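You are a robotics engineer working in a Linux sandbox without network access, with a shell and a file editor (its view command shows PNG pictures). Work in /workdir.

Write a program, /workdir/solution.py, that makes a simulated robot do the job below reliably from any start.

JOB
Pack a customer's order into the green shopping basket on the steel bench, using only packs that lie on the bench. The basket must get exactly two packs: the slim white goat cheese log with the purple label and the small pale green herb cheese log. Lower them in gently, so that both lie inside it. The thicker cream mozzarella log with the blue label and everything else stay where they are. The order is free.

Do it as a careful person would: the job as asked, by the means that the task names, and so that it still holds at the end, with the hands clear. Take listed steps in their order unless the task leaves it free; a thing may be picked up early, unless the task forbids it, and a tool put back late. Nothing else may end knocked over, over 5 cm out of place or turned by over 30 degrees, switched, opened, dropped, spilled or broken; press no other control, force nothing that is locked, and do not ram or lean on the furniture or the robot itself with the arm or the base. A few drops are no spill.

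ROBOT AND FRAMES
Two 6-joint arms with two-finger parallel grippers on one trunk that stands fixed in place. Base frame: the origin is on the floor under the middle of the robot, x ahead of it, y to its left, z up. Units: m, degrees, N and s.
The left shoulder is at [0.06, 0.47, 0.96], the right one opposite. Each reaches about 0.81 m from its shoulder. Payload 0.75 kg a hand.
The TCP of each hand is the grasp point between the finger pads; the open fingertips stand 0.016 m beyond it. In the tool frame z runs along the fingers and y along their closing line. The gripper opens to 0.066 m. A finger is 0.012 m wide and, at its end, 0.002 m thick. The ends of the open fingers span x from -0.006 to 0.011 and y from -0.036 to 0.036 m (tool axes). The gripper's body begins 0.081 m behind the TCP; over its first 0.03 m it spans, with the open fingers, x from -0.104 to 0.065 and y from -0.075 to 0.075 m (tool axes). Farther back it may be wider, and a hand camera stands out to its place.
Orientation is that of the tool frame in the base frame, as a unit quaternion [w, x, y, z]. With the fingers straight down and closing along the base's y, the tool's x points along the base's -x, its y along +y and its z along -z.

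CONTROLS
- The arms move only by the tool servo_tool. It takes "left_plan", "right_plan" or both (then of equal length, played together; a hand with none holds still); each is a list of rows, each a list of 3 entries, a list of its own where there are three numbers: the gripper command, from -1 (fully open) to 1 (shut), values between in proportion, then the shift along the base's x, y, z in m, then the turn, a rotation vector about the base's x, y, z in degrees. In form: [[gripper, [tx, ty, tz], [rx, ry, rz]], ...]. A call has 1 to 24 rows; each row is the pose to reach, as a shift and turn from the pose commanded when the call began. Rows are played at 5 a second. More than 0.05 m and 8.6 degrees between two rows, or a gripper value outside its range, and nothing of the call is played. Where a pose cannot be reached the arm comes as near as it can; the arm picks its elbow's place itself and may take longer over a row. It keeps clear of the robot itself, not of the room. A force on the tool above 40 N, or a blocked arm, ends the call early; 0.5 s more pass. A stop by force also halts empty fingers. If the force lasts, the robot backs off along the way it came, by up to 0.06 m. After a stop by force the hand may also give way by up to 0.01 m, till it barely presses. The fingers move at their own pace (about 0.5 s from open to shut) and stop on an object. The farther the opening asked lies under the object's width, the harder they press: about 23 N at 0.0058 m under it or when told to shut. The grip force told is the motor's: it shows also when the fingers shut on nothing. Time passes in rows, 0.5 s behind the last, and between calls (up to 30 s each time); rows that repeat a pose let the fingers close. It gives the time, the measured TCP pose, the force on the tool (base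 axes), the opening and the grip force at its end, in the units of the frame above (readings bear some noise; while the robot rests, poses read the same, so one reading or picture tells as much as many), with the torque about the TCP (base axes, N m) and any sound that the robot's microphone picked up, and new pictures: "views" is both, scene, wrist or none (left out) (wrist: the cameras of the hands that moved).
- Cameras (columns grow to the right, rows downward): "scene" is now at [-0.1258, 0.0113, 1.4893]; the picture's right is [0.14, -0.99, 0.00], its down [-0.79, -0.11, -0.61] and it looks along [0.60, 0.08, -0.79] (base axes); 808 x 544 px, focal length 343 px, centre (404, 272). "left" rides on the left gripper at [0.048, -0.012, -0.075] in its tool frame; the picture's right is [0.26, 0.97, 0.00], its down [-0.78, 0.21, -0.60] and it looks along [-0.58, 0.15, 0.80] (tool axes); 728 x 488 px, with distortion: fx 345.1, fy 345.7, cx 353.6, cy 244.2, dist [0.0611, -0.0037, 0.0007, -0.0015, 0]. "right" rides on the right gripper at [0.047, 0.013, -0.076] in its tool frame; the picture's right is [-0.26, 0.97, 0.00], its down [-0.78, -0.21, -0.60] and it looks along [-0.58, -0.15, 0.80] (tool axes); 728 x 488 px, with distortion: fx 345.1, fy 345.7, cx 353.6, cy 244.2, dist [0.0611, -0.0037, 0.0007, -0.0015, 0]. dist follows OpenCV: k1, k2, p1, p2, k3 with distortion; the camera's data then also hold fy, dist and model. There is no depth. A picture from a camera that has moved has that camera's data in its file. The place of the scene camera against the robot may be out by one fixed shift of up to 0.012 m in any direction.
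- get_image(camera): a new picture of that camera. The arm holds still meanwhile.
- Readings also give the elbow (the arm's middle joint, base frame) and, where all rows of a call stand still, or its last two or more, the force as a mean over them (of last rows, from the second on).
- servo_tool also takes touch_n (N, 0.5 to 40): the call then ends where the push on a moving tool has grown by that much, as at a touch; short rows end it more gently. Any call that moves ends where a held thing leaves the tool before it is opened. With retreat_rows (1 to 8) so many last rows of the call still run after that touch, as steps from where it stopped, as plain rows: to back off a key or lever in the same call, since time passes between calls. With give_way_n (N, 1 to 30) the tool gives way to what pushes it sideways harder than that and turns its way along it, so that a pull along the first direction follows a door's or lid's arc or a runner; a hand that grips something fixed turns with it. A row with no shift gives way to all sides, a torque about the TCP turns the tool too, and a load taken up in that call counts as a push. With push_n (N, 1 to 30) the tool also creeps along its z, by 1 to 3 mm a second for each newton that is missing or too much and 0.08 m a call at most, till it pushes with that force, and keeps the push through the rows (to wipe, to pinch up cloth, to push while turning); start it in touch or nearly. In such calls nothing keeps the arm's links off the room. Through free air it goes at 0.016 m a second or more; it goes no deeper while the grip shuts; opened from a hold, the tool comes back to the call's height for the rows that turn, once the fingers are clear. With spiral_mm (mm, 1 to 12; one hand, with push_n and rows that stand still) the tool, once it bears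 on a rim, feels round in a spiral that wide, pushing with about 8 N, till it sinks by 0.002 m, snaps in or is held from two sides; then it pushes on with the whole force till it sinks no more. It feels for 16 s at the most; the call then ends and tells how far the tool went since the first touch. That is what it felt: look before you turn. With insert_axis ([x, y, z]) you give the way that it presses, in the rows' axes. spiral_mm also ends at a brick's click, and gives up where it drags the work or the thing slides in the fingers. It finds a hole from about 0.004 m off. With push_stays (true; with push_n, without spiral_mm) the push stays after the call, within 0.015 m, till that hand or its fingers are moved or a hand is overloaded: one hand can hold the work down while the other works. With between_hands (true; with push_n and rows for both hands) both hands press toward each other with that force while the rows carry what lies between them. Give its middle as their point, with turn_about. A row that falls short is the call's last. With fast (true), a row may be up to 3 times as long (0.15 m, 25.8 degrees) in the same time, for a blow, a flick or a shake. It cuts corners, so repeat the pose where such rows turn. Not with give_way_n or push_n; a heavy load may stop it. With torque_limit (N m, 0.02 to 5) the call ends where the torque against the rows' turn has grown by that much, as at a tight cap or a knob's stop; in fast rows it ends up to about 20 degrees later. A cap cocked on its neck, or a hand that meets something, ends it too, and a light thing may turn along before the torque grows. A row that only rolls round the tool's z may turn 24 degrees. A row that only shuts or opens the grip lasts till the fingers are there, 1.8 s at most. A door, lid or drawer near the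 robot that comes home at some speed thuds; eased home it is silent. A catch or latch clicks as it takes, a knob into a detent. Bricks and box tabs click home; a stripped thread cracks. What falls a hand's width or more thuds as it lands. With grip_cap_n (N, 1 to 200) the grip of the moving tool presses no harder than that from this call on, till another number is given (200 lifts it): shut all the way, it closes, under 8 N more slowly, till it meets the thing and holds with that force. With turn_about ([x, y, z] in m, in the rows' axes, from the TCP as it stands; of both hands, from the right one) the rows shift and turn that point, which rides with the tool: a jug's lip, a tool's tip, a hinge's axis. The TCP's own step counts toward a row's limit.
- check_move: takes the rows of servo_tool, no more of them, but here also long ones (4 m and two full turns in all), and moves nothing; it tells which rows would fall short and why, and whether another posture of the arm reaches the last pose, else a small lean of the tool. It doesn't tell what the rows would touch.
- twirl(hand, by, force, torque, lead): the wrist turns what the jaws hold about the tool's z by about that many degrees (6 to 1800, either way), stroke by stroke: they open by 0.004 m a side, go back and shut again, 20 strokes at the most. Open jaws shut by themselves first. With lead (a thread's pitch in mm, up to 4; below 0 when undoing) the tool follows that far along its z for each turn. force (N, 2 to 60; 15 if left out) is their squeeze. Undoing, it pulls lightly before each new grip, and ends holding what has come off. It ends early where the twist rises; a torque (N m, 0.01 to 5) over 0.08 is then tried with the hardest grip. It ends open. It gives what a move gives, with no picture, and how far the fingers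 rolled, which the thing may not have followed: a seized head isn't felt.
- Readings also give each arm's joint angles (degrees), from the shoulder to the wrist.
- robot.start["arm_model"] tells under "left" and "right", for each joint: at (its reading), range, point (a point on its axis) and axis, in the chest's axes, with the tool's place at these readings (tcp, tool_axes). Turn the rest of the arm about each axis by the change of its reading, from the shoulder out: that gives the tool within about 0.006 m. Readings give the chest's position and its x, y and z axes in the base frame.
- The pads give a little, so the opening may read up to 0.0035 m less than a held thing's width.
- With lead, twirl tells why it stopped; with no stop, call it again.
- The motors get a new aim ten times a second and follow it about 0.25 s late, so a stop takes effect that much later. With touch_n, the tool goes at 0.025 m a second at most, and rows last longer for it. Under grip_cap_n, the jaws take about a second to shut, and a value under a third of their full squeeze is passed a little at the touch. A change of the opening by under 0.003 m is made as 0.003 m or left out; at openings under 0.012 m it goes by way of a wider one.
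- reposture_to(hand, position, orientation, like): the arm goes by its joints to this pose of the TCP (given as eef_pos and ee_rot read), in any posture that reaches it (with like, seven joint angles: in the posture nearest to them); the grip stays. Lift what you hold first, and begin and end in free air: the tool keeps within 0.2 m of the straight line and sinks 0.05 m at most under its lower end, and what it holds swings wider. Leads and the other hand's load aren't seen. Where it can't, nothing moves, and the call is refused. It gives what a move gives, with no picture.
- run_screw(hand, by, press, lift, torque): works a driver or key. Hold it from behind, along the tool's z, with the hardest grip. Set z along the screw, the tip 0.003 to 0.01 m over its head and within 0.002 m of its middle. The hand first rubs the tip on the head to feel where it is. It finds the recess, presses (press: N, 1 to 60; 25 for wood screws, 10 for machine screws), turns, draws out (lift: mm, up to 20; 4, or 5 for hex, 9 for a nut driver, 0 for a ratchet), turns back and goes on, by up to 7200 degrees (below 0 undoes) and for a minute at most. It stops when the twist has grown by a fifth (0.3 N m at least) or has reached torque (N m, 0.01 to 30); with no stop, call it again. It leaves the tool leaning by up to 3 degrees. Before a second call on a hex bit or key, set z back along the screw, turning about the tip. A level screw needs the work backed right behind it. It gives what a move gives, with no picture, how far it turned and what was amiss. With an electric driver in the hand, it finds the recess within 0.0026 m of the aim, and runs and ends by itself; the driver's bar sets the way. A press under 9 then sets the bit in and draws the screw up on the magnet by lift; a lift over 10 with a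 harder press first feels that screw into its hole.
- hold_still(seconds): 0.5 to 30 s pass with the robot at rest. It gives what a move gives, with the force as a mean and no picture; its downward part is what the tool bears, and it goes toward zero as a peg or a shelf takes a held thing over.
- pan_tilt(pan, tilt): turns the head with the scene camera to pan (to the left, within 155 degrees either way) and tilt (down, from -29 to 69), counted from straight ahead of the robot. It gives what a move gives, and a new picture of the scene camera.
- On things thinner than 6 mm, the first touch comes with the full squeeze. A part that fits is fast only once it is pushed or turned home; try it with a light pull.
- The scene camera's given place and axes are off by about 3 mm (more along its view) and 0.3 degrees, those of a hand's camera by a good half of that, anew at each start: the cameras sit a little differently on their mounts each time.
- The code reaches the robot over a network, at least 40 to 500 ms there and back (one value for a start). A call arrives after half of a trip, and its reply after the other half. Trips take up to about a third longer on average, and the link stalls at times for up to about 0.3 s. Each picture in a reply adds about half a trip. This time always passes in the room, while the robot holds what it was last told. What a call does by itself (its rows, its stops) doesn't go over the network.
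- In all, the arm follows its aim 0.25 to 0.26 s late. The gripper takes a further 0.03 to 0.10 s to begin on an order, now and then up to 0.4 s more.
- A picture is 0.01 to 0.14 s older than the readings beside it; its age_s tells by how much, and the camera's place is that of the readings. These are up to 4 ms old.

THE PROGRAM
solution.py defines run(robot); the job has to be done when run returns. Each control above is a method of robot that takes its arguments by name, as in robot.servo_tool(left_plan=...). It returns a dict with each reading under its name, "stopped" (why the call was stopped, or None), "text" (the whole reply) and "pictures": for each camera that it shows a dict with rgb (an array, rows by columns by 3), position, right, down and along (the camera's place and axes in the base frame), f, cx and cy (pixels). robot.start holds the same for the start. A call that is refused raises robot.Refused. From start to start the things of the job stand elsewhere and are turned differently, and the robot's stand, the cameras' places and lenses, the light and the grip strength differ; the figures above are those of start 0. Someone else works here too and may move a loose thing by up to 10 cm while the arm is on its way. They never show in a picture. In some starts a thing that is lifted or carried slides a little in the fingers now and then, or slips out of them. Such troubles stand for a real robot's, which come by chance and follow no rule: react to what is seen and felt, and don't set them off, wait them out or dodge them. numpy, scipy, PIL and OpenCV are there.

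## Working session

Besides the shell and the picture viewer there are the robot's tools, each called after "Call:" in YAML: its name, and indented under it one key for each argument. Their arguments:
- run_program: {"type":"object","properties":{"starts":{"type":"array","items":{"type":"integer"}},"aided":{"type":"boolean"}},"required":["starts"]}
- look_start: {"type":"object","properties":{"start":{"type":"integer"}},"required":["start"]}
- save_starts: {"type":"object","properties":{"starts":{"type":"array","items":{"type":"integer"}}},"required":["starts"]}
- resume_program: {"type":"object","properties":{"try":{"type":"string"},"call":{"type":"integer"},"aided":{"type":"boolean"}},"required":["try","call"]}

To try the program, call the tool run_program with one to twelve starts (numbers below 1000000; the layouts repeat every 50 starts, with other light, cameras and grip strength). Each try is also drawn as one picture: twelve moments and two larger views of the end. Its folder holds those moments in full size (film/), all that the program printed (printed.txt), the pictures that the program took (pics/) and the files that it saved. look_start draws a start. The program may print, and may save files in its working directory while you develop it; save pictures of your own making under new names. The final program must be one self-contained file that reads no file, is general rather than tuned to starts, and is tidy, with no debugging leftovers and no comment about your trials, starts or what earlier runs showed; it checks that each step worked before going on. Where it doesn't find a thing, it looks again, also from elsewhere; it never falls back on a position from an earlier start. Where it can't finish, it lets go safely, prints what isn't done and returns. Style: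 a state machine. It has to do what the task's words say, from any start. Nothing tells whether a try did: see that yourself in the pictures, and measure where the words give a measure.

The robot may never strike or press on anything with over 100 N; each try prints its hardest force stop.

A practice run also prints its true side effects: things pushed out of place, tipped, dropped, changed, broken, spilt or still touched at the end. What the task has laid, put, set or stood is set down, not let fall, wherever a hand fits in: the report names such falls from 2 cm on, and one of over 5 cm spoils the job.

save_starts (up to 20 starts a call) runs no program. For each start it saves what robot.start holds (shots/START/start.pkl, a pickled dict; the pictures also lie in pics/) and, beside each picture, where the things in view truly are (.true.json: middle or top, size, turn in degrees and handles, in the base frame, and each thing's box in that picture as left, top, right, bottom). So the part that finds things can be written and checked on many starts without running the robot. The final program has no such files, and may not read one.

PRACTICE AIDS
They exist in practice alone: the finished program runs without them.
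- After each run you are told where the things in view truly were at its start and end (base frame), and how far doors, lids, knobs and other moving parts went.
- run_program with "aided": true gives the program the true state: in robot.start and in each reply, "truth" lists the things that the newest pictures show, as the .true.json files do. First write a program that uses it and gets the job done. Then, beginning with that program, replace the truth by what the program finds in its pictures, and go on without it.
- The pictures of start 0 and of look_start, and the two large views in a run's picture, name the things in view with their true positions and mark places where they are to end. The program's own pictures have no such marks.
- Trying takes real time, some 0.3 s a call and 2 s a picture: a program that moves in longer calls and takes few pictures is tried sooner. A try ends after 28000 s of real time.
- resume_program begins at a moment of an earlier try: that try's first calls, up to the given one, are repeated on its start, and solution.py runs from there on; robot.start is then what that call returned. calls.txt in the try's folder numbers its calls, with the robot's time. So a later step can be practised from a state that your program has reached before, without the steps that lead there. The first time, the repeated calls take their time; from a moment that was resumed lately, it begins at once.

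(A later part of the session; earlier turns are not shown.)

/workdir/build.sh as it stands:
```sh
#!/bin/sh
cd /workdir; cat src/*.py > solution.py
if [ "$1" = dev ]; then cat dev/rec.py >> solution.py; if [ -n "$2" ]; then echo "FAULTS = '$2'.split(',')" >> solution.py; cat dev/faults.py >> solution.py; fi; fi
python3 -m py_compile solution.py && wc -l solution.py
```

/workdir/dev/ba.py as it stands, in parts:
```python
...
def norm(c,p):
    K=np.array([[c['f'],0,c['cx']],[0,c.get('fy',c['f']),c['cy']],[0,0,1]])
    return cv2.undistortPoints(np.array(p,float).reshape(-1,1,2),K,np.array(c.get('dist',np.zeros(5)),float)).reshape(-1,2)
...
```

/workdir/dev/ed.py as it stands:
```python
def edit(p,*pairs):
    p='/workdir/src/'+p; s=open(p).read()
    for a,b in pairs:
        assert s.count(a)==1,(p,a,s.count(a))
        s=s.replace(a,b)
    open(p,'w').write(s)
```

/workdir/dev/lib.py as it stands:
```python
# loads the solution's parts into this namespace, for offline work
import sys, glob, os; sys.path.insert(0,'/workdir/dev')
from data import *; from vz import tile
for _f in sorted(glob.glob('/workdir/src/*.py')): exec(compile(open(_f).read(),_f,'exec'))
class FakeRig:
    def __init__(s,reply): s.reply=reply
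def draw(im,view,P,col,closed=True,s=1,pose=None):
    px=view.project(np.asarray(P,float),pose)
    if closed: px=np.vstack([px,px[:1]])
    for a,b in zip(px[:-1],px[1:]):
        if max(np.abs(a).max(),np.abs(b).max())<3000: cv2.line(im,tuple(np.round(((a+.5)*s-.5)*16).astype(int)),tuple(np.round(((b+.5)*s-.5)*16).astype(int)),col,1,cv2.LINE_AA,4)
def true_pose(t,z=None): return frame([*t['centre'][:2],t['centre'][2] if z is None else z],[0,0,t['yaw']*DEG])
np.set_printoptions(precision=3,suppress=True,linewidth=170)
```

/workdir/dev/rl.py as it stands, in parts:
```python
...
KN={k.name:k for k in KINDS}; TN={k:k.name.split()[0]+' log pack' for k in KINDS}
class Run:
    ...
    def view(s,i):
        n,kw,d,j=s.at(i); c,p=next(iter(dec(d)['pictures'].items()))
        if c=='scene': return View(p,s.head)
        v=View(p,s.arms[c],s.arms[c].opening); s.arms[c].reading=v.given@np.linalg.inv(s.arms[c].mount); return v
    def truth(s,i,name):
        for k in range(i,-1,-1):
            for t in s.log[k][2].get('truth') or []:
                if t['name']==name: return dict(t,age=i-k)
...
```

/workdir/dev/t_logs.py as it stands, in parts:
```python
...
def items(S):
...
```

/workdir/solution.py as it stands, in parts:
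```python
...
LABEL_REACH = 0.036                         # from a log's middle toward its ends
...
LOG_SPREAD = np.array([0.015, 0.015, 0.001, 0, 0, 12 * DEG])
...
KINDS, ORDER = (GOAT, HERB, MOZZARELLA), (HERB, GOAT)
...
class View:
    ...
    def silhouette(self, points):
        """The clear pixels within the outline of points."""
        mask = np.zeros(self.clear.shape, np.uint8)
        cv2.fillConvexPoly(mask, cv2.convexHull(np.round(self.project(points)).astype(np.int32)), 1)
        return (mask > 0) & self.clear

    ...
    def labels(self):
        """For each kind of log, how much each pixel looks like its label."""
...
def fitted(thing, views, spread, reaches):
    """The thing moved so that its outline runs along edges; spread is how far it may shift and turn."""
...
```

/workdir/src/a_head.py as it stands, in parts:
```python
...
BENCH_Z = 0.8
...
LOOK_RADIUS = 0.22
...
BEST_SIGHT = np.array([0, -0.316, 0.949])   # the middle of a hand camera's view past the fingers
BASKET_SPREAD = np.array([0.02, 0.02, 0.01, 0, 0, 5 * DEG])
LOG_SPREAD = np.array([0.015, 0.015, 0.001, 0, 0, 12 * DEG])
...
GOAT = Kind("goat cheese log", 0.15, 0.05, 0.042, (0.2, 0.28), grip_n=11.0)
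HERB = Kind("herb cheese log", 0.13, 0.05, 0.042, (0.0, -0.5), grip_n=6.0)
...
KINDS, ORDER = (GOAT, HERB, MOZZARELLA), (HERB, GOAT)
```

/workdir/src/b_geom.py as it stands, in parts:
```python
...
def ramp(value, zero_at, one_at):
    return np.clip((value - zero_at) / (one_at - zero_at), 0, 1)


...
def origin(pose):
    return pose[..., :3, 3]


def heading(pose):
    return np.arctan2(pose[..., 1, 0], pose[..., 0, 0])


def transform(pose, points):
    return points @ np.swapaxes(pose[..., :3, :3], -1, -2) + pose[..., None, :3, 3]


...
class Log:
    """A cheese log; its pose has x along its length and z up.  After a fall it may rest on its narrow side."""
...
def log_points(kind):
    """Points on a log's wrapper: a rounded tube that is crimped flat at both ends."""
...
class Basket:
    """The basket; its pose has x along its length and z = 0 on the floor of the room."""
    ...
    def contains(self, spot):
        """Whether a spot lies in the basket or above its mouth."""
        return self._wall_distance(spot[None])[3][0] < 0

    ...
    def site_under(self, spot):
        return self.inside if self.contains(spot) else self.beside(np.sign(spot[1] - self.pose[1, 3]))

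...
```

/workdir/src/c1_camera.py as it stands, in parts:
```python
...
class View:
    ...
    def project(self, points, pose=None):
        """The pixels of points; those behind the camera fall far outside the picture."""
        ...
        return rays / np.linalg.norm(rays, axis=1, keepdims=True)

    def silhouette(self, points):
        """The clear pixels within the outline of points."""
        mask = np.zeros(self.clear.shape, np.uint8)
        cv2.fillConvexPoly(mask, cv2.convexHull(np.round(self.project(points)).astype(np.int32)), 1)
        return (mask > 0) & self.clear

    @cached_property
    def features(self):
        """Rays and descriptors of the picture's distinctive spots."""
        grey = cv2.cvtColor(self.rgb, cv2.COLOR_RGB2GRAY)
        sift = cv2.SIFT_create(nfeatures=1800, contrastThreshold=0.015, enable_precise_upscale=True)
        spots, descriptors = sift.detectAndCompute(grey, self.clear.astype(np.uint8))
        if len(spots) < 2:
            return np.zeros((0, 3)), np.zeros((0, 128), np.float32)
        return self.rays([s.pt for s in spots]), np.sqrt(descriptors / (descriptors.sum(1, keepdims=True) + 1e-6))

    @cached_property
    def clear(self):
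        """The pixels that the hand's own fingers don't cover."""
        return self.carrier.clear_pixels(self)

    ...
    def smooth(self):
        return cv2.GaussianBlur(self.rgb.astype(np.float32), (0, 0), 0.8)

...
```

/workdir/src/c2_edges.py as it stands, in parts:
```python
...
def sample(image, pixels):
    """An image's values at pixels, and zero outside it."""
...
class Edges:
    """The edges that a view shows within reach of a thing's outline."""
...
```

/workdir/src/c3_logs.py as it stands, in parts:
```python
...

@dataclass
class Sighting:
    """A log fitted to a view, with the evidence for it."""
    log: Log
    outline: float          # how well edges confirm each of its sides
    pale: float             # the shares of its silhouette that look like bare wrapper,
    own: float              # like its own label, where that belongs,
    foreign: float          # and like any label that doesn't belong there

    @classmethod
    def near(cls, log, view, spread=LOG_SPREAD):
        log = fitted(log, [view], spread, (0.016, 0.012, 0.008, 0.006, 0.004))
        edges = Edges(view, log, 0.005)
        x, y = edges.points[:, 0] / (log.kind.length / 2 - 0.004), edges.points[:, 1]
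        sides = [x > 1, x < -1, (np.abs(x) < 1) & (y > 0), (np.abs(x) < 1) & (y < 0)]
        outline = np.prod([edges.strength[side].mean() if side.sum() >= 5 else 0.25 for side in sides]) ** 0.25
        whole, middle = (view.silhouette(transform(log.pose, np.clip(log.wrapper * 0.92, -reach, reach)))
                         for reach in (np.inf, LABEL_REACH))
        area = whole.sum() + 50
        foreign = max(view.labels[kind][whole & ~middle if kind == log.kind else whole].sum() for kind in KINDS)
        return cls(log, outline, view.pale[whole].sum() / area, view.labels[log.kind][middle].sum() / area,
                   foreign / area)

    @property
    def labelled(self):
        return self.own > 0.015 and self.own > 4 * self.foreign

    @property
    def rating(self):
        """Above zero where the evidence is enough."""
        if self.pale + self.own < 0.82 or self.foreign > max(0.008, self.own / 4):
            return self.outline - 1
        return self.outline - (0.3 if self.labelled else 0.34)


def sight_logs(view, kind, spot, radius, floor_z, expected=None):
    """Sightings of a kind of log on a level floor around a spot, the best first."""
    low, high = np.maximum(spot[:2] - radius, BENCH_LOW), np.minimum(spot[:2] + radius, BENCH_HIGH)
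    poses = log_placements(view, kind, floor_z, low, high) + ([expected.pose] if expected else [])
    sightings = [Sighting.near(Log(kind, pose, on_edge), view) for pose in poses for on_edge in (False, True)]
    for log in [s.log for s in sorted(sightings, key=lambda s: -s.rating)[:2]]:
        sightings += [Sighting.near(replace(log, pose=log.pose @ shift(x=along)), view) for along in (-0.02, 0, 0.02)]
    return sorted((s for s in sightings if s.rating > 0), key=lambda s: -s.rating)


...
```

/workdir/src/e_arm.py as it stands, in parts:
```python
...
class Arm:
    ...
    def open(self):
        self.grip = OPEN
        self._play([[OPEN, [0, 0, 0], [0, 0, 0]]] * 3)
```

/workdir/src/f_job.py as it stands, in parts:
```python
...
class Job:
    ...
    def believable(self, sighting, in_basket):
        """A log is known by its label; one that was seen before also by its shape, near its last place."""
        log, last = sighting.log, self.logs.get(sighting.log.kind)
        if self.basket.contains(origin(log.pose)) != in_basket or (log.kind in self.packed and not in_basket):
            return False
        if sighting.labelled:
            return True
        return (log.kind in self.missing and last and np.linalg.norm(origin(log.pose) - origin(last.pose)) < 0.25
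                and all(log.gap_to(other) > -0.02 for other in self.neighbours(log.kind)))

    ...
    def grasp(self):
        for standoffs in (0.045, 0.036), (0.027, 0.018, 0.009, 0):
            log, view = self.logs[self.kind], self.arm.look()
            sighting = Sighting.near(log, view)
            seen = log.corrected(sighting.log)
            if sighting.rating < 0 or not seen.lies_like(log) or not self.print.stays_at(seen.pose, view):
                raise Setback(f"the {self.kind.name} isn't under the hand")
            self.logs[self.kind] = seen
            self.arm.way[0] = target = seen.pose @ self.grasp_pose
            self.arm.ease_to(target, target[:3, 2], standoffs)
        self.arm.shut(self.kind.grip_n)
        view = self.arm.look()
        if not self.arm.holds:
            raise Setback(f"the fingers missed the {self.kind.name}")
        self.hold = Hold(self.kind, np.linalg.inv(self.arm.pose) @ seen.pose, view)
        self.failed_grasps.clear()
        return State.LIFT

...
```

View /workdir/pics/g1.png

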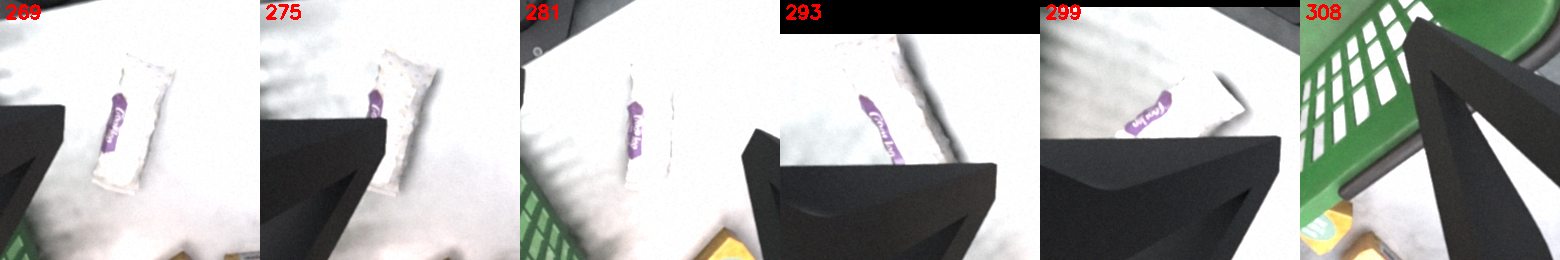

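```bash
cd /workdir && python3 - <<'E'
import sys; sys.path.insert(0,'dev')
from ed import edit
edit('c1_camera.py', ('''    @cached_property
    def lit(self):
''','''    @cached_property
    def glare(self):
        return ramp(self.smooth.min(-1), 230, 245)

    @cached_property
    def lit(self):
'''))
edit('c3_logs.py', ('''        outline = np.prod([edges.strength[side].mean() if side.sum() >= 5 else 0.25 for side in sides]) ** 0.25
''','''        ends_in_glare = (np.abs(x) > 1) * sample(view.glare, view.project(transform(log.pose, edges.points)))
        strength = np.maximum(edges.strength, UNSEEN_EDGE * ends_in_glare)
        outline = np.prod([strength[side].mean() if side.sum() >= 5 else UNSEEN_EDGE for side in sides]) ** 0.25
'''))
edit('a_head.py', ('''BASKET_SPREAD =''','''UNSEEN_EDGE = 0.25                          # the strength that is credited to an edge that can't be seen
BASKET_SPREAD ='''))
E
cat > dev/g2.py <<'E'
# old (no glare credit) against new, on recorded search and approach views; args: gain, glob...
exec(open('/workdir/dev/rl.py').read())
from multiprocessing import Pool
cv2.setNumThreads(1)
gain=float(sys.argv[1])
def one(d):
    r=Run(os.path.basename(d)); out=[]
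    for i,(n,kw,dd) in enumerate(r.log):
        if n!='get_image' or kw['camera']=='scene' or kw['_job']['state'] not in('SEARCH','APPROACH'): continue
        v=r.view(i); j=kw['_job']
        if gain!=1:
            rng=np.random.default_rng(i); b=cv2.GaussianBlur(v.rgb.astype(np.float32),(0,0),0.5)*gain
            v.rgb=np.where(b>255,np.clip(255+rng.normal(0,2.5,b.shape),0,255),np.clip(v.rgb*gain,0,255)).astype(np.uint8)
        if (v.glare>0.5).mean()<0.02: continue
        cam=v.pose; ray=cam[:3,:3]@BEST_SIGHT; spot=origin(cam)+ray*(BENCH_Z-cam[2,3])/ray[2]
        site=Basket(j['basket']).site_under(spot); appr=j['state']=='APPROACH'
        for k in ([KN[j['kind']]] if appr else ORDER):
            t=r.truth(i,TN[k]); exp=j['logs'].get(k.name); exp=None if exp is None else Log(k,exp)
            if appr: spot=origin(exp.pose)
            res=[]
            g=v.glare
            for gl in (np.zeros_like(g),g):
                v.glare=gl
                S=[s for s in sight_logs(v,k,spot,0.1 if appr else LOOK_RADIUS,site.floor_z,exp)
                   if appr or (Basket(j['basket']).contains(origin(s.log.pose))==Basket(j['basket']).contains(spot) and (s.labelled or (exp and np.linalg.norm(origin(s.log.pose)-origin(exp.pose))<0.25)))]
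                if not S or t is None: res.append(None if not S else (9,9,99,S[0].rating,S[0].labelled)); continue
                e=origin(np.linalg.inv(true_pose(t))@S[0].log.pose); a=(np.degrees(heading(S[0].log.pose))-t['yaw']+90)%180-90
                res.append((abs(e[0]),abs(e[1]),abs(a),S[0].rating,S[0].labelled))
            vis=False
            if t and t['age']==0:
                vis=sample(v.usable,v.project(transform(true_pose(t),log_points(k)))).mean()>0.6 and np.abs(np.array(t['centre'][:2])-spot[:2]).max()<0.2 and Basket(j['basket']).contains(np.array(t['centre']))==Basket(j['basket']).contains(spot)
            out.append((os.path.basename(d),i,j['state'][:4],k.name[:4],vis,*res))
    return out
ds=[d for g in sys.argv[2:] for d in sorted(glob.glob('/workdir/runs/'+g))]
O=[o for x in Pool(2).map(one,ds,1) for o in x]
def cl(x): return 'none' if x is None else 'good' if x[0]<0.015 and x[1]<0.007 and x[2]<8 else 'rough' if x[0]<0.035 and x[1]<0.015 and x[2]<15 else 'FALSE'
from collections import Counter
print('gain',gain,len(O))
for k,c in sorted(Counter((o[2],o[3],'vis' if o[4] else '-',cl(o[5]),cl(o[6])) for o in O).items()): print('  ',*k,c)
for o in O:
    if cl(o[6]) in('FALSE','rough') and cl(o[5])!=cl(o[6]): print(o[:5],np.round(o[6],3))
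E
time python3 dev/g2.py 1 '034_*' '023_*' '019_*'
```

```text
gain 1.0 222
   APPR goat - good good 9
   APPR goat - none good 1
   APPR goat - none rough 2
   APPR goat - rough rough 3
   APPR herb - FALSE FALSE 1
   APPR herb - good good 10
   APPR herb vis good good 4
   SEAR goat - none none 46
   SEAR goat - rough rough 3
   SEAR goat vis FALSE FALSE 1
   SEAR goat vis good good 30
   SEAR goat vis none good 13
   SEAR goat vis none none 1
   SEAR goat vis rough rough 2
   SEAR herb - good good 5
   SEAR herb - none FALSE 1
   SEAR herb - none none 59
   SEAR herb vis good good 29
   SEAR herb vis rough rough 2
('034_start46', 102, 'APPR', 'goat', np.False_) [0.017 0.001 1.343 0.068 1.   ]
('034_start46', 211, 'APPR', 'goat', np.False_) [0.018 0.001 1.51  0.048 1.   ]
('019_start68', 55, 'SEAR', 'herb', np.False_) [ 0.553  0.511 60.421  0.06   0.   ]
real	2m12.956s
user	4m14.082s
sys	0m1.727s
```

```bash
cd /workdir && cat > dev/g3.py <<'E'
exec(open('/workdir/dev/rl.py').read())
r=Run('019_start68'); v=r.view(55); j=r.log[55][1]['_job']
print({k:origin(p) for k,p in j['logs'].items()},j['sighted'],j['kind'],r.truth(55,TN[HERB]))
cam=v.pose; ray=cam[:3,:3]@BEST_SIGHT; spot=origin(cam)+ray*(BENCH_Z-cam[2,3])/ray[2]
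im=v.rgb[...,::-1].copy()
for s in sight_logs(v,HERB,spot,LOOK_RADIUS,BENCH_Z,Log(HERB,j['logs'][HERB.name]))[:1]:
    print(origin(s.log.pose),s.outline,s.pale,s.own,s.foreign); e=Edges(v,s.log,0.005)
    for p,k in zip(v.project(transform(s.log.pose,e.points)),e.strength): cv2.circle(im,tuple(p.astype(int)),2,(0,int(k*400),255-int(k*400)),-1)
cv2.imwrite('/workdir/pics/g1.png',im)
E
python3 dev/g3.py; sed -i "s/and cl(o\[5\])!=cl(o\[6\]): print/and (cl(o[5])!=cl(o[6]) or cl(o[6])=='FALSE'): print/" dev/g2.py
```

```text
{'herb cheese log': array([0.598, 0.259, 0.821]), 'mozzarella log': array([ 0.387, -0.493,  0.825]), 'goat cheese log': array([0.432, 0.306, 0.821])} ['mozzarella log', 'goat cheese log'] herb cheese log {'name': 'herb log pack', 'centre': [0.286, -0.317, 0.821], 'size': [0.13, 0.05, 0.042], 'yaw': 24.0, 'tilt': 0, 'foot_top_z': [0.8, 0.842], 'age': 0}
[0.584 0.374 0.821] 0.4001150782744172 0.8423136075737793 0.0 0.005178676214441375
```

View /workdir/pics/g1.png

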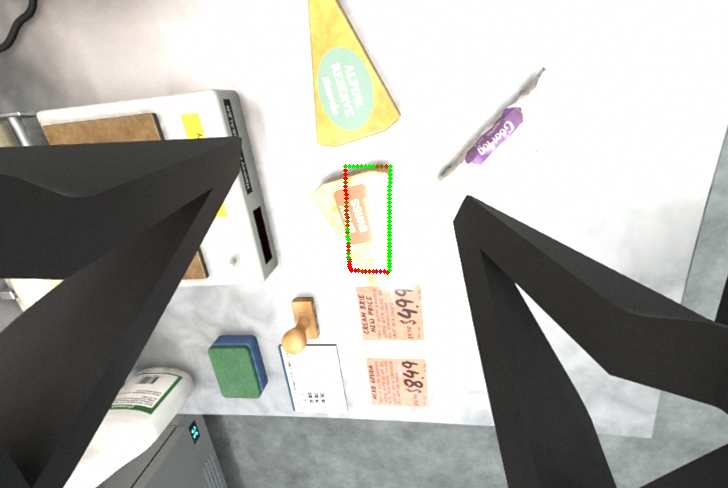

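```bash
cd /workdir && python3 - <<'E'
import sys; sys.path.insert(0,'dev')
from ed import edit
s=open('src/c3_logs.py').read()
a=s.index('@dataclass\nclass Sighting'); b=s.index('def sight_logs')
s=s[:a]+'''class Sighting:
    """A log fitted to a view near a guess.  Its rating is above zero where the evidence is enough."""

    def __init__(self, guess, view):
        self.log = log = fitted(guess, [view], LOG_SPREAD, (0.016, 0.012, 0.008, 0.006, 0.004))
        whole, middle = (view.silhouette(transform(log.pose, np.clip(log.wrapper * 0.92, -reach, reach)))
                         for reach in (np.inf, LABEL_REACH))
        area = whole.sum() + 50
        pale, own = view.pale[whole].sum() / area, view.labels[log.kind][middle].sum() / area
        foreign = max(view.labels[kind][whole & ~middle if kind == log.kind else whole].sum() for kind in KINDS) / area
        self.labelled = own > 0.015 and own > 4 * foreign
        wrapped = pale + own >= 0.82 and foreign <= max(0.008, own / 4)
        self.rating = self._outline(view) - ((0.3 if self.labelled else 0.34) if wrapped else 1)

    def _outline(self, view):
        """How well edges confirm each of the log's sides.  Where its label shows, its ends may be lost in glare."""
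        edges = Edges(view, self.log, 0.005)
        x, y = edges.points[:, 0] / (self.log.kind.length / 2 - 0.004), edges.points[:, 1]
        glare = sample(view.glare, view.project(transform(self.log.pose, edges.points)))
        strength = np.maximum(edges.strength, UNSEEN_EDGE * glare * (np.abs(x) > 1) * self.labelled)
        sides = [x > 1, x < -1, (np.abs(x) < 1) & (y > 0), (np.abs(x) < 1) & (y < 0)]
        return np.prod([strength[side].mean() if side.sum() >= 5 else UNSEEN_EDGE for side in sides]) ** 0.25


'''+s[b:]
s=s.replace('Sighting.near(','Sighting(')
open('src/c3_logs.py','w').write(s)
edit('f_job.py',('Sighting.near(','Sighting('))
E
grep -n "Sighting" src/*.py; ./build.sh; awk 'length>120{print FILENAME": "FNR": "length}' solution.py; cp old/solution_final1.py solution.py
time python3 dev/g2.py 1 '034_*' '023_*' '019_*'
```

```text
src/c3_logs.py:19:class Sighting:
src/c3_logs.py:44:    """Sightings of a kind of log on a level floor around a spot, the best first."""
src/c3_logs.py:47:    sightings = [Sighting(Log(kind, pose, on_edge), view) for pose in poses for on_edge in (False, True)]
src/c3_logs.py:49:        sightings += [Sighting(replace(log, pose=log.pose @ shift(x=along)), view) for along in (-0.02, 0, 0.02)]
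src/f_job.py:203:            sighting = Sighting(log, view)
1473 solution.py
gain 1.0 222
   APPR goat - good good 9
   APPR goat - none good 1
   APPR goat - none rough 2
   APPR goat - rough rough 3
   APPR herb - FALSE FALSE 1
   APPR herb - good good 10
   APPR herb vis good good 4
   SEAR goat - none none 46
   SEAR goat - rough rough 3
   SEAR goat vis FALSE FALSE 1
   SEAR goat vis good good 30
   SEAR goat vis none good 13
   SEAR goat vis none none 1
   SEAR goat vis rough rough 2
   SEAR herb - good good 5
   SEAR herb - none none 60
   SEAR herb vis good good 29
   SEAR herb vis rough rough 2
('034_start46', 102, 'APPR', 'goat', np.False_) [0.017 0.001 1.343 0.068 1.   ]
('034_start46', 211, 'APPR', 'goat', np.False_) [0.018 0.001 1.51  0.048 1.   ]
('019_start68', 48, 'APPR', 'herb', np.False_) [0.573 0.475 9.7   0.011 1.   ]
('019_start68', 55, 'SEAR', 'goat', np.True_) [ 0.165  0.056 40.334  0.016  0.   ]
real	2m7.927s
user	4m4.699s
sys	0m1.761s
```

```bash
cd /workdir && time python3 dev/g2.py 1.2 '023_*' '034_start1*'
```

```text
gain 1.2 175
   APPR goat - good good 13
   APPR goat - none rough 1
   APPR goat vis good good 2
   APPR herb - good good 15
   APPR herb vis good good 4
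   SEAR goat - none none 37
   SEAR goat vis good good 29
   SEAR goat vis none good 1
   SEAR goat vis none none 1
   SEAR goat vis rough rough 2
   SEAR herb - good good 9
   SEAR herb - none none 28
   SEAR herb vis good good 33
('023_start118', 84, 'APPR', 'goat', np.False_) [0.004 0.01  0.595 0.044 1.   ]
real	1m36.802s
user	3m5.698s
sys	0m1.468s
```

```bash
cd /workdir && time python3 dev/g2.py 1.45 '023_*' '034_start1*' '019_start6*'
```

```text
gain 1.45 306
   APPR goat - good good 20
   APPR goat - none good 1
   APPR goat - none none 3
   APPR goat - none rough 1
   APPR goat - rough rough 1
   APPR goat vis good good 2
   APPR goat vis none rough 1
   APPR herb - good good 25
   APPR herb - good rough 1
   APPR herb - none none 1
   APPR herb - none rough 1
   APPR herb vis good good 7
   SEAR goat - none none 67
   SEAR goat vis good good 36
   SEAR goat vis none good 10
   SEAR goat vis none none 5
   SEAR goat vis none rough 2
   SEAR goat vis rough rough 1
   SEAR herb - FALSE FALSE 1
   SEAR herb - good good 16
   SEAR herb - none none 39
   SEAR herb vis good good 50
   SEAR herb vis none good 11
   SEAR herb vis none none 1
   SEAR herb vis rough rough 3
('023_start110', 43, 'SEAR', 'goat', np.True_) [0.003 0.012 0.316 0.002 1.   ]
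('023_start117', 84, 'APPR', 'goat', np.False_) [0.017 0.007 1.23  0.039 1.   ]
('023_start118', 43, 'SEAR', 'goat', np.True_) [0.001 0.009 0.574 0.04  1.   ]
('019_start64', 54, 'APPR', 'herb', np.False_) [ 0.008  0.01  14.521  0.025  1.   ]
('019_start65', 84, 'APPR', 'goat', np.True_) [0.019 0.006 0.06  0.099 1.   ]
('019_start66', 48, 'APPR', 'herb', np.False_) [0.021 0.004 0.222 0.076 1.   ]
('019_start68', 43, 'SEAR', 'herb', np.False_) [ 0.488  0.346 57.986  0.037  1.   ]
real	2m48.971s
user	5m24.463s
sys	0m2.550s
```

```bash
cd /workdir && cat > dev/g4.py <<'E'
exec(open('/workdir/dev/rl.py').read())
def stat(v,log):
    m=v.silhouette(transform(log.pose,log.wrapper*0.92))&(v.labels[log.kind]>0.5)
    return np.percentile(v.smooth[m][:,1],[25,50,75,90]).round() if m.any() else None
r=Run('019_start68')
for i in 43,48:
    v=r.view(i); print('false',i,stat(v,Sighting(Log(HERB,r.log[55][1]['_job']['logs'][HERB.name]),v).log))
rows=[]
for d in sorted(glob.glob('/workdir/runs/034_*')+glob.glob('/workdir/runs/019_*')+glob.glob('/workdir/runs/016_*')):
    r=Run(os.path.basename(d))
    for i,(n,kw,dd) in enumerate(r.log):
        if n=='get_image' and kw['camera']!='scene' and kw['_job']['state'] in('SEARCH','APPROACH'):
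            v=r.view(i)
            for k in KINDS:
                t=r.truth(i,TN[k])
                if t and t['age']==0 and sample(v.usable,v.project(transform(true_pose(t),log_points(k)))).mean()>0.5:
                    s=stat(v,Log(k,true_pose(t)))
                    if s is not None: rows.append((k.name[:4],s[1],os.path.basename(d),i,s))
for k in 'herb','goat','mozz':
    o=sorted((x for x in rows if x[0]==k),key=lambda x:-x[1]); print(k,len(o),'median',o[len(o)//2][1]); [print('  ',*x[2:]) for x in o[:4]]
E
python3 dev/g4.py
```

```text
false 43 [228. 234. 241. 253.]
false 48 [239. 252. 255. 255.]
herb 143 median 107.0
   034_start46 145 [160. 166. 177. 183.]
   034_start46 308 [156. 165. 179. 191.]
   034_start46 121 [140. 147. 157. 163.]
   034_start46 194 [146. 147. 150. 160.]
goat 97 median 103.0
   019_start68 55 [151. 168. 186. 196.]
   019_start68 43 [142. 150. 161. 170.]
   034_start46 61 [124. 147. 171. 183.]
   034_start46 157 [120. 141. 167. 178.]
mozz 81 median 129.0
   034_start46 296 [151. 154. 160. 167.]
   016_start53 98 [145. 152. 158. 164.]
   016_start60 40 [148. 152. 157. 164.]
   016_start50 48 [144. 148. 156. 162.]
```

```bash
cd /workdir && python3 - <<'E'
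import sys; sys.path.insert(0,'dev')
from ed import edit
edit('c3_logs.py', ('''        area = whole.sum() + 50
''','''        middle &= view.smooth[..., 1] < PALEST_LABEL
        area = whole.sum() + 50
'''))
edit('a_head.py', ('''UNSEEN_EDGE =''','''PALEST_LABEL = 218                          # in a picture's green; yellow goods in glare are paler
UNSEEN_EDGE ='''))
E
python3 dev/g2.py 1 '034_*' '023_*' '019_*'; python3 dev/g2.py 1.45 '023_*' '034_start1*' '019_start6*'
```

```text
gain 1.0 222
   APPR goat - good good 9
   APPR goat - none good 1
   APPR goat - none rough 2
   APPR goat - rough rough 3
   APPR herb - good good 10
   APPR herb - none none 1
   APPR herb vis good good 4
   SEAR goat - none none 46
   SEAR goat - rough rough 3
   SEAR goat vis FALSE FALSE 1
   SEAR goat vis good good 30
   SEAR goat vis none good 13
   SEAR goat vis none none 1
   SEAR goat vis rough rough 2
   SEAR herb - good good 5
   SEAR herb - none none 60
   SEAR herb vis good good 29
   SEAR herb vis rough rough 2
('034_start46', 102, 'APPR', 'goat', np.False_) [0.017 0.001 1.343 0.068 1.   ]
('034_start46', 211, 'APPR', 'goat', np.False_) [0.018 0.001 1.51  0.048 1.   ]
('019_start68', 55, 'SEAR', 'goat', np.True_) [ 0.165  0.056 40.334  0.016  0.   ]
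gain 1.45 306
   APPR goat - good good 20
   APPR goat - none good 1
   APPR goat - none none 3
   APPR goat - none rough 1
   APPR goat - rough rough 1
   APPR goat vis good good 2
   APPR goat vis none rough 1
   APPR herb - good good 25
   APPR herb - good rough 1
   APPR herb - none none 1
   APPR herb - none rough 1
   APPR herb vis good good 7
   SEAR goat - none none 67
   SEAR goat vis good good 36
   SEAR goat vis none good 10
   SEAR goat vis none none 5
   SEAR goat vis none rough 2
   SEAR goat vis rough rough 1
   SEAR herb - good good 16
   SEAR herb - none none 40
   SEAR herb vis good good 49
   SEAR herb vis none good 11
   SEAR herb vis none none 2
   SEAR herb vis rough rough 3
('023_start110', 43, 'SEAR', 'goat', np.True_) [0.003 0.012 0.316 0.002 1.   ]
('023_start117', 84, 'APPR', 'goat', np.False_) [0.017 0.007 1.23  0.039 1.   ]
('023_start118', 43, 'SEAR', 'goat', np.True_) [0.001 0.009 0.574 0.04  1.   ]
('019_start64', 54, 'APPR', 'herb', np.False_) [ 0.008  0.01  14.521  0.025  1.   ]
('019_start65', 84, 'APPR', 'goat', np.True_) [0.019 0.006 0.06  0.099 1.   ]
('019_start66', 48, 'APPR', 'herb', np.False_) [0.021 0.004 0.222 0.076 1.   ]
```

```bash
cd /workdir && cat > dev/g5.py <<'E'
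exec(open('/workdir/dev/rl.py').read())
from multiprocessing import Pool
cv2.setNumThreads(1)
def stat(v,s):
    m=v.silhouette(transform(s.log.pose,s.log.wrapper*0.92)); a=m.sum()+50
    tint=np.linalg.norm((v.tints-(0,-0.07))*(1,0.55),axis=-1)
    return np.round([s.rating,v.pale[m].sum()/a,(v.pale+v.labels[s.log.kind])[m].sum()/a,ramp(tint,0.1,0.15)[m].sum()/a,v.glare[m].mean()],3)
def one(d):
    r=Run(os.path.basename(d)); rows=[]
    for i,(n,kw,dd) in enumerate(r.log):
        if n=='get_image' and kw['camera']!='scene' and kw['_job']['state'] in('SEARCH','APPROACH','GRASP'):
            v=r.view(i)
            for k in ORDER:
                t=r.truth(i,TN[k])
                if t and t['age']==0 and t['tilt']>60:
                    s=Sighting(Log(k,true_pose(t),60<t['tilt']<120),v)
                    if s.rating>0 and not s.labelled: rows.append((os.path.basename(d),i,kw['_job']['state'][:4],k.name[:4],stat(v,s)))
    return rows
r=Run('019_start68'); v=r.view(55); j=r.log[55][1]['_job']
cam=v.pose; ray=cam[:3,:3]@BEST_SIGHT; spot=origin(cam)+ray*(BENCH_Z-cam[2,3])/ray[2]
print('false',stat(v,sight_logs(v,GOAT,spot,LOOK_RADIUS,BENCH_Z)[0]))
R=[x for o in Pool(2).map(one,[d for g in('013','016','019','023','034') for d in glob.glob(f'/workdir/runs/{g}_*')],1) for x in o]
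print(len(R)); [print(*x) for x in sorted(R,key=lambda x:x[4][2])[:10]]
print('glare'); [print(*x) for x in sorted(R,key=lambda x:-x[4][4])[:5]]
E
python3 dev/g5.py
```

```text
false [0.016 0.868 0.868 0.121 0.498]
18
013_start0 152 SEAR goat [0.097 0.845 0.845 0.019 0.008]
019_start103 220 SEAR herb [0.077 0.906 0.906 0.084 0.014]
019_start100 150 SEAR goat [0.083 0.931 0.931 0.059 0.   ]
013_start0 158 SEAR goat [0.131 0.956 0.956 0.034 0.   ]
013_start0 188 SEAR goat [0.144 0.961 0.961 0.028 0.001]
013_start0 176 SEAR goat [0.159 0.962 0.962 0.028 0.   ]
016_start50 232 SEAR goat [0.135 0.966 0.966 0.023 0.467]
019_start65 136 SEAR goat [0.224 0.97  0.97  0.017 0.026]
013_start0 182 SEAR goat [0.146 0.975 0.975 0.015 0.   ]
013_start0 170 SEAR goat [0.149 0.98  0.98  0.01  0.   ]
glare
016_start50 232 SEAR goat [0.135 0.966 0.966 0.023 0.467]
016_start61 137 SEAR goat [0.207 0.981 0.981 0.009 0.385]
019_start64 141 SEAR goat [0.261 0.986 0.986 0.007 0.077]
019_start65 136 SEAR goat [0.224 0.97  0.97  0.017 0.026]
019_start103 184 SEAR herb [0.151 0.98  0.98  0.011 0.025]
```

```bash
cd /workdir && python3 - <<'E'
import sys; sys.path.insert(0,'dev')
from ed import edit
edit('f_job.py', ('''        """A log is known by its label; one that was seen before also by its shape, near its last place."""''',
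'''        """A log is known by its label; one that was seen before also by a clear shape, near its last place."""'''),
('''        if sighting.labelled:
            return True
''','''        if sighting.labelled or sighting.rating < 0.04:
            return sighting.labelled
'''))
E
./build.sh dev; awk 'length>120{print FILENAME": "FNR": "length}' src/*.py; sed -n 19,52p src/c3_logs.py
```

```text
1515 solution.py
class Sighting:
    """A log fitted to a view near a guess.  Its rating is above zero where the evidence is enough."""

    def __init__(self, guess, view):
        self.log = log = fitted(guess, [view], LOG_SPREAD, (0.016, 0.012, 0.008, 0.006, 0.004))
        whole, middle = (view.silhouette(transform(log.pose, np.clip(log.wrapper * 0.92, -reach, reach)))
                         for reach in (np.inf, LABEL_REACH))
        middle &= view.smooth[..., 1] < PALEST_LABEL
        area = whole.sum() + 50
        pale, own = view.pale[whole].sum() / area, view.labels[log.kind][middle].sum() / area
        foreign = max(view.labels[kind][whole & ~middle if kind == log.kind else whole].sum() for kind in KINDS) / area
        self.labelled = own > 0.015 and own > 4 * foreign
        wrapped = pale + own >= 0.82 and foreign <= max(0.008, own / 4)
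        self.rating = self._outline(view) - ((0.3 if self.labelled else 0.34) if wrapped else 1)

    def _outline(self, view):
        """How well edges confirm each of the log's sides.  Where its label shows, its ends may be lost in glare."""
        edges = Edges(view, self.log, 0.005)
        x, y = edges.points[:, 0] / (self.log.kind.length / 2 - 0.004), edges.points[:, 1]
        glare = sample(view.glare, view.project(transform(self.log.pose, edges.points)))
        strength = np.maximum(edges.strength, UNSEEN_EDGE * glare * (np.abs(x) > 1) * self.labelled)
        sides = [x > 1, x < -1, (np.abs(x) < 1) & (y > 0), (np.abs(x) < 1) & (y < 0)]
        return np.prod([strength[side].mean() if side.sum() >= 5 else UNSEEN_EDGE for side in sides]) ** 0.25


def sight_logs(view, kind, spot, radius, floor_z, expected=None):
    """Sightings of a kind of log on a level floor around a spot, the best first."""
    low, high = np.maximum(spot[:2] - radius, BENCH_LOW), np.minimum(spot[:2] + radius, BENCH_HIGH)
    poses = log_placements(view, kind, floor_z, low, high) + ([expected.pose] if expected else [])
    sightings = [Sighting(Log(kind, pose, on_edge), view) for pose in poses for on_edge in (False, True)]
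    for log in [s.log for s in sorted(sightings, key=lambda s: -s.rating)[:2]]:
        sightings += [Sighting(replace(log, pose=log.pose @ shift(x=along)), view) for along in (-0.02, 0, 0.02)]
    return sorted((s for s in sightings if s.rating > 0), key=lambda s: -s.rating)
```

Call:
run_program:
  starts: [46,68,21,1011,1120,1063]
  aided: true

```text
start 46: the program ran to its end; ended at 304 s after 167 calls; force stops 0; side effects: none; picture: runs/035_start46/film.png
truly, at the start (base frame, m): goat log pack middle [0.394, 0.293, 0.821], turned 15.0 degrees; shopping basket middle [0.454, -0.028, 0.915], turned 178.0 degrees; herb log pack middle [0.35, -0.361, 0.821], turned 45.0 degrees; mozzarella log pack middle [0.44, -0.49, 0.825], turned 0.0 degrees; tub lid middle [0.62, -0.43, 0.851], turned -90.0 degrees; tub lid middle [0.63, -0.56, 0.86], turned -80.0 degrees
truly, at the end (base frame, m): goat log pack middle [0.375, -0.007, 0.825], turned -128.0 degrees; shopping basket middle [0.454, -0.028, 0.915], turned 178.0 degrees; herb log pack middle [0.448, -0.043, 0.825], turned 51.0 degrees; mozzarella log pack middle [0.44, -0.49, 0.825], turned 0.0 degrees
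truly, parts that move: shopping basket right handle turns from 90 (shut) to -12 (open) degrees: 90 at the start, 90 to 90 on the way, 90 at the end; shopping basket left handle turns from 90 (shut) to -12 (open) degrees: 90 at the start, 90 to 90 on the way, 90 at the end; sealer switch turns from -22 (shut) to 22 (open) degrees: -22 at the start, -22 to -22 on the way, -22 at the end; deli scale tare button slides from 0 (shut) to 2 (open) mm: -0 at the start, -0 to -0 on the way, -0 at the end
[60] a move stopped in row 6 (right hand): the held thing left the tool; the commanded pose is now the measured one
[121] a move stopped in row 6 (left hand): the held thing left the tool; the commanded pose is now the measured one
appr46 reco61 appr71 rele99 appr107 reco122 appr132 rele160 fini168 t=302

start 68: the program ran to its end; ended at 203 s after 118 calls; force stops 0; side effects: none; picture: runs/035_start68/film.png
truly, at the start (base frame, m): goat log pack middle [0.427, 0.311, 0.821], turned 44.0 degrees; shopping basket middle [0.406, -0.048, 0.915], turned 176.0 degrees; herb log pack middle [0.286, -0.317, 0.821], turned 24.0 degrees; mozzarella log pack middle [0.39, -0.49, 0.825], turned 0.0 degrees; tub lid middle [0.57, -0.43, 0.851], turned -90.0 degrees; tub lid middle [0.58, -0.56, 0.86], turned -80.0 degrees; tub lid middle [0.575, -0.3, 0.885], turned -90.0 degrees; herb feta tub middle [0.57, -0.43, 0.826], turned -90.0 degrees; grated parmesan tub middle [0.58, -0.56, 0.831], turned -80.0 degrees; spare price tag middle [0.56, 0.52, 0.801], turned -90.0 degrees
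truly, at the end (base frame, m): goat log pack middle [0.326, -0.029, 0.825], turned -94.0 degrees; shopping basket middle [0.406, -0.048, 0.915], turned 176.0 degrees; herb log pack middle [0.451, -0.053, 0.825], turned 171.0 degrees; mozzarella log pack middle [0.39, -0.49, 0.825], turned 0.0 degrees
truly, parts that move: shopping basket right handle turns from 90 (shut) to -12 (open) degrees: 90 at the start, 90 to 90 on the way, 90 at the end; deli scale tare button slides from 0 (shut) to 2 (open) mm: -0 at the start, -0 to -0 on the way, -0 at the end; shopping basket left handle turns from 90 (shut) to -12 (open) degrees: 90 at the start, 90 to 90 on the way, 90 at the end; sealer switch turns from -22 (shut) to 22 (open) degrees: -22 at the start, -22 to -22 on the way, -22 at the end; printer switch turns from -22 (shut) to 22 (open) degrees: -22 at the start, -22 to -22 on the way, -22 at the end; printer lid turns from 0 (shut) to 80 (open) degrees: -0 at the start, -0 to -0 on the way, -0 at the end
appr46 rele74 appr83 rele111 fini119 t=202

start 21: the program ran to its end; ended at 256 s after 136 calls; force stops 0; side effects: none; picture: runs/035_start21/film.png
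truly, at the start (base frame, m): goat log pack middle [0.411, 0.371, 0.821], turned 121.0 degrees; shopping basket middle [0.453, -0.036, 0.915], turned 1.0 degrees; herb log pack middle [0.351, -0.328, 0.821], turned 138.0 degrees; mozzarella log pack middle [0.39, -0.49, 0.825], turned 0.0 degrees; tub lid middle [0.57, -0.43, 0.851], turned -90.0 degrees; tub lid middle [0.58, -0.56, 0.86], turned -80.0 degrees; tub lid middle [0.575, -0.3, 0.885], turned -90.0 degrees; herb feta tub middle [0.57, -0.43, 0.826], turned -90.0 degrees; grated parmesan tub middle [0.58, -0.56, 0.831], turned -80.0 degrees; spare price tag middle [0.56, 0.52, 0.801], turned -90.0 degrees; fresh cut baby swiss wedge middle [0.578, 0.391, 0.818], turned -80.0 degrees; expired brined feta tub middle [0.575, -0.3, 0.843], turned -90.0 degrees; shopping basket left handle middle [0.291, -0.038, 1.034], turned to 90.0 degrees (shut 90.0, open -12.0)
truly, at the end (base frame, m): goat log pack middle [0.482, -0.052, 0.825], turned -38.0 degrees; shopping basket middle [0.453, -0.036, 0.915], turned 1.0 degrees; herb log pack middle [0.373, -0.05, 0.825], turned -78.0 degrees; mozzarella log pack middle [0.39, -0.49, 0.825], turned 0.0 degrees
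truly, parts that move: shopping basket left handle turns from 90 (shut) to -12 (open) degrees: 90 at the start, 90 to 90 on the way, 90 at the end; deli scale tare button slides from 0 (shut) to 2 (open) mm: -0 at the start, -0 to -0 on the way, -0 at the end; shopping basket right handle turns from 90 (shut) to -12 (open) degrees: 90 at the start, 90 to 90 on the way, 90 at the end; sealer switch turns from -22 (shut) to 22 (open) degrees: -22 at the start, -22 to -22 on the way, -22 at the end; printer lid turns from 0 (shut) to 80 (open) degrees: -0 at the start, -0 to -0 on the way, -0 at the end
appr46 rele74 appr82 hand100 rele129 fini137 t=254

start 1011: the program ran to its end; ended at 284 s after 152 calls; force stops 0; side effects: none; picture: runs/035_start1011/film.png
truly, at the start (base frame, m): goat log pack middle [0.357, 0.267, 0.821], turned 58.0 degrees; shopping basket middle [0.445, -0.111, 0.915], turned 3.0 degrees; herb log pack middle [0.42, -0.412, 0.821], turned 5.0 degrees; shopping basket left handle middle [0.283, -0.119, 1.034], turned to 90.0 degrees (shut 90.0, open -12.0); shopping basket right handle middle [0.607, -0.101, 1.034], turned to 90.0 degrees (shut 90.0, open -12.0); spare price tag middle [0.56, 0.47, 0.801], turned -90.0 degrees
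truly, at the end (base frame, m): goat log pack middle [0.48, -0.125, 0.825], turned -39.0 degrees; shopping basket middle [0.445, -0.111, 0.915], turned 3.0 degrees; herb log pack middle [0.372, -0.127, 0.825], turned 112.0 degrees; mozzarella log pack middle [0.39, -0.54, 0.825], turned 0.0 degrees
truly, parts that move: shopping basket left handle turns from 90 (shut) to -12 (open) degrees: 90 at the start, 90 to 90 on the way, 90 at the end; shopping basket right handle turns from 90 (shut) to -12 (open) degrees: 90 at the start, 90 to 90 on the way, 90 at the end; deli scale tare button slides from 0 (shut) to 2 (open) mm: -0 at the start, -0 to -0 on the way, -0 at the end; sealer switch turns from -22 (shut) to 22 (open) degrees: -22 at the start, -22 to -22 on the way, -22 at the end; print button slides from 0 (shut) to 3 (open) mm: -0 at the start, -0 to -0 on the way, -0 at the end; printer switch turns from -22 (shut) to 22 (open) degrees: -22 at the start, -22 to -22 on the way, -22 at the end; printer lid turns from 0 (shut) to 80 (open) degrees: -0 at the start, -0 to -0 on the way, -0 at the end
[50] the herb cheese log isn't under the hand
appr46 reco51 appr60 rele88 appr96 hand114 rele145 fini153 t=282

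start 1120: the program ran to its end; ended at 335 s after 172 calls; force stops 0; side effects: none; picture: runs/035_start1120/film.png
truly, at the start (base frame, m): goat log pack middle [0.368, 0.365, 0.821], turned 130.0 degrees; shopping basket middle [0.42, -0.07, 0.915], turned -90.0 degrees; herb log pack middle [0.343, -0.426, 0.821], turned 86.0 degrees; shopping basket right handle middle [0.421, -0.232, 1.034], turned to 90.0 degrees (shut 90.0, open -12.0); shopping basket left handle middle [0.421, 0.092, 1.034], turned to 90.0 degrees (shut 90.0, open -12.0); spare price tag middle [0.56, 0.47, 0.801], turned -90.0 degrees
truly, at the end (base frame, m): goat log pack middle [0.41, 0.015, 0.825], turned -179.0 degrees; shopping basket middle [0.42, -0.07, 0.915], turned -90.0 degrees; herb log pack middle [0.411, -0.144, 0.825], turned 48.0 degrees; mozzarella log pack middle [0.39, -0.54, 0.825], turned 0.0 degrees; shopping basket right handle middle [0.421, -0.232, 1.034], turned to 90.0 degrees (shut 90.0, open -12.0)
truly, parts that move: shopping basket right handle turns from 90 (shut) to -12 (open) degrees: 90 at the start, 90 to 90 on the way, 90 at the end; shopping basket left handle turns from 90 (shut) to -12 (open) degrees: 90 at the start, 90 to 90 on the way, 90 at the end; deli scale tare button slides from 0 (shut) to 2 (open) mm: -0 at the start, -0 to -0 on the way, -0 at the end; sealer switch turns from -22 (shut) to 22 (open) degrees: -22 at the start, -22 to -22 on the way, -22 at the end; print button slides from 0 (shut) to 3 (open) mm: -0 at the start, -0 to -0 on the way, -0 at the end; printer switch turns from -22 (shut) to 22 (open) degrees: -22 at the start, -22 to -22 on the way, -22 at the end
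[96] a move stopped in row 6 (left hand): the held thing left the tool; the commanded pose is now the measured one
[123] a move stopped in row 10 (left hand): the held thing left the tool; the commanded pose is now the measured one
appr46 rele74 appr82 reco97 appr107 reco124 appr137 rele165 fini173 t=333

start 1063: the program ran to its end; ended at 204 s after 117 calls; force stops 0; side effects: none; picture: runs/035_start1063/film.png
truly, at the start (base frame, m): goat log pack middle [0.377, 0.317, 0.821], turned 23.0 degrees; shopping basket middle [0.42, 0.03, 0.915], turned -90.0 degrees; herb log pack middle [0.333, -0.294, 0.821], turned 28.0 degrees; shopping basket left handle middle [0.421, 0.192, 1.034], turned to 90.0 degrees (shut 90.0, open -12.0); mozzarella log pack middle [0.39, -0.44, 0.825], turned 0.0 degrees; shopping basket right handle middle [0.421, -0.132, 1.034], turned to 90.0 degrees (shut 90.0, open -12.0); tub lid middle [0.58, -0.51, 0.86], turned -80.0 degrees; tub lid middle [0.57, -0.38, 0.851], turned -90.0 degrees; grated parmesan tub middle [0.58, -0.51, 0.831], turned -80.0 degrees; herb feta tub middle [0.57, -0.38, 0.826], turned -90.0 degrees; tub lid middle [0.57, -0.65, 0.858], turned -90.0 degrees; fresh cut baby swiss wedge middle [0.578, 0.441, 0.818], turned -80.0 degrees; tub lid middle [0.575, -0.25, 0.885], turned -90.0 degrees
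truly, at the end (base frame, m): goat log pack middle [0.41, 0.106, 0.825], turned -46.0 degrees; shopping basket middle [0.42, 0.03, 0.915], turned -90.0 degrees; herb log pack middle [0.408, -0.044, 0.825], turned 89.0 degrees; mozzarella log pack middle [0.39, -0.44, 0.825], turned 0.0 degrees; shopping basket left handle middle [0.421, 0.192, 1.034], turned to 90.0 degrees (shut 90.0, open -12.0)
truly, parts that move: shopping basket left handle turns from 90 (shut) to -12 (open) degrees: 90 at the start, 90 to 90 on the way, 90 at the end; shopping basket right handle turns from 90 (shut) to -12 (open) degrees: 90 at the start, 90 to 90 on the way, 90 at the end; deli scale tare button slides from 0 (shut) to 2 (open) mm: -0 at the start, -0 to -0 on the way, -0 at the end; sealer switch turns from -22 (shut) to 22 (open) degrees: -22 at the start, -22 to -22 on the way, -22 at the end; print button slides from 0 (shut) to 3 (open) mm: -0 at the start, -0 to -0 on the way, -0 at the end; printer switch turns from -22 (shut) to 22 (open) degrees: -22 at the start, -22 to -22 on the way, -22 at the end
appr46 rele74 appr82 rele110 fini118 t=202
```

```bash
cd /workdir && ./build.sh && python3 dev/an.py "$(ls runs | tail -1 | cut -d_ -f1)_*"
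```

```text
1475 solution.py

 1011 hr G73 F8 e(-2 -1 3) lean0 w48 g5.3 | l2/-0 l2/-0 c2/-1 l2/-0 r2/-0 | F6 gap0 tilt0
 1011 gl G109 F8 e(-12 3 4) lean0 w50 g10.1 | l4/0 l4/1 h4/1 h3/2 h5/2 c5/3 l6/2 r6/2 | F4 gap1 tilt1
 1063 hr G59 F6 e(-6 0 3) lean0 w48 g6.7 | l3/-0 l3/-1 c3/-1 l3/-0 r3/-0 | F6 gap0 tilt0
 1063 gl G95 F7 e(-5 -2 3) lean5 w50 g9.4 | l3/-5 l3/-5 c2/-4 l3/-6 r3/-6 | F4 gap0 tilt0
 1120 hr G59 F8 e(1 -2 4) lean0 w48 g5.9 | l4/-0 l6/1 c8/2 l8/3 r8/3 | F6 gap0 tilt1
 1120 gl G95 F8 e(-7 6 3) lean0 w50 g9.5 | [96 STOP z0.880]
 1120 gl G120 F7 e(-8 7 4) lean0 w50 g10.0 | l3/-0 [123 STOP z1.038]
 1120 gl G150 F7 e(-8 5 4) lean0 w50 g9.8 | l3/0 l3/0 c7/1 l13/4 r13/4 | F4 gap7 tilt4
 21 hr G59 F8 e(2 -1 3) lean0 w48 g5.3 | l3/1 l3/2 c3/0 l3/2 r3/2 | F7 gap0 tilt0
 21 gl G95 F6 e(-7 -1 4) lean0 w50 g9.9 | l4/1 l4/1 h4/-0 h4/-0 h2/-1 c4/1 l3/2 r3/2 | F6 gap2 tilt6
 46 hr G59 F7 e(-3 -3 4) lean0 w48 g5.4 | [60 STOP z0.879]
 46 hr G84 F8 e(-3 -3 4) lean0 w48 g4.2 | l3/-1 l6/-0 c6/1 l6/-0 r6/-0 | F7 gap2 tilt6
 46 gl G120 F8 e(-10 -2 4) lean0 w50 g10.2 | [121 STOP z0.877]
 46 gl G145 F6 e(-7 -2 2) lean0 w50 g9.4 | l2/-0 l9/2 c8/4 l7/3 r7/3 | F3 gap6 tilt7
 68 hr G59 F8 e(-2 4 3) lean0 w48 g5.6 | l3/-0 l3/-1 c4/-1 l3/-0 r3/-0 | F4 gap1 tilt2
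 68 gl G96 F7 e(0 8 2) lean0 w50 g9.6 | l2/0 l2/0 c3/-1 l2/0 r2/0 | F4 gap6 tilt6
```

```bash
cd /workdir && rm -rf old/src_final2 && cp -r src old/src_final2 && cp solution.py old/solution_final2.py && grep -c "Recorder\|pickle" solution.py; tail -5 solution.py
```

```text
0

def run(robot):
    job, state = Job(robot), State.SURVEY
    while state is not State.DONE:
        state = job.step(state)
```

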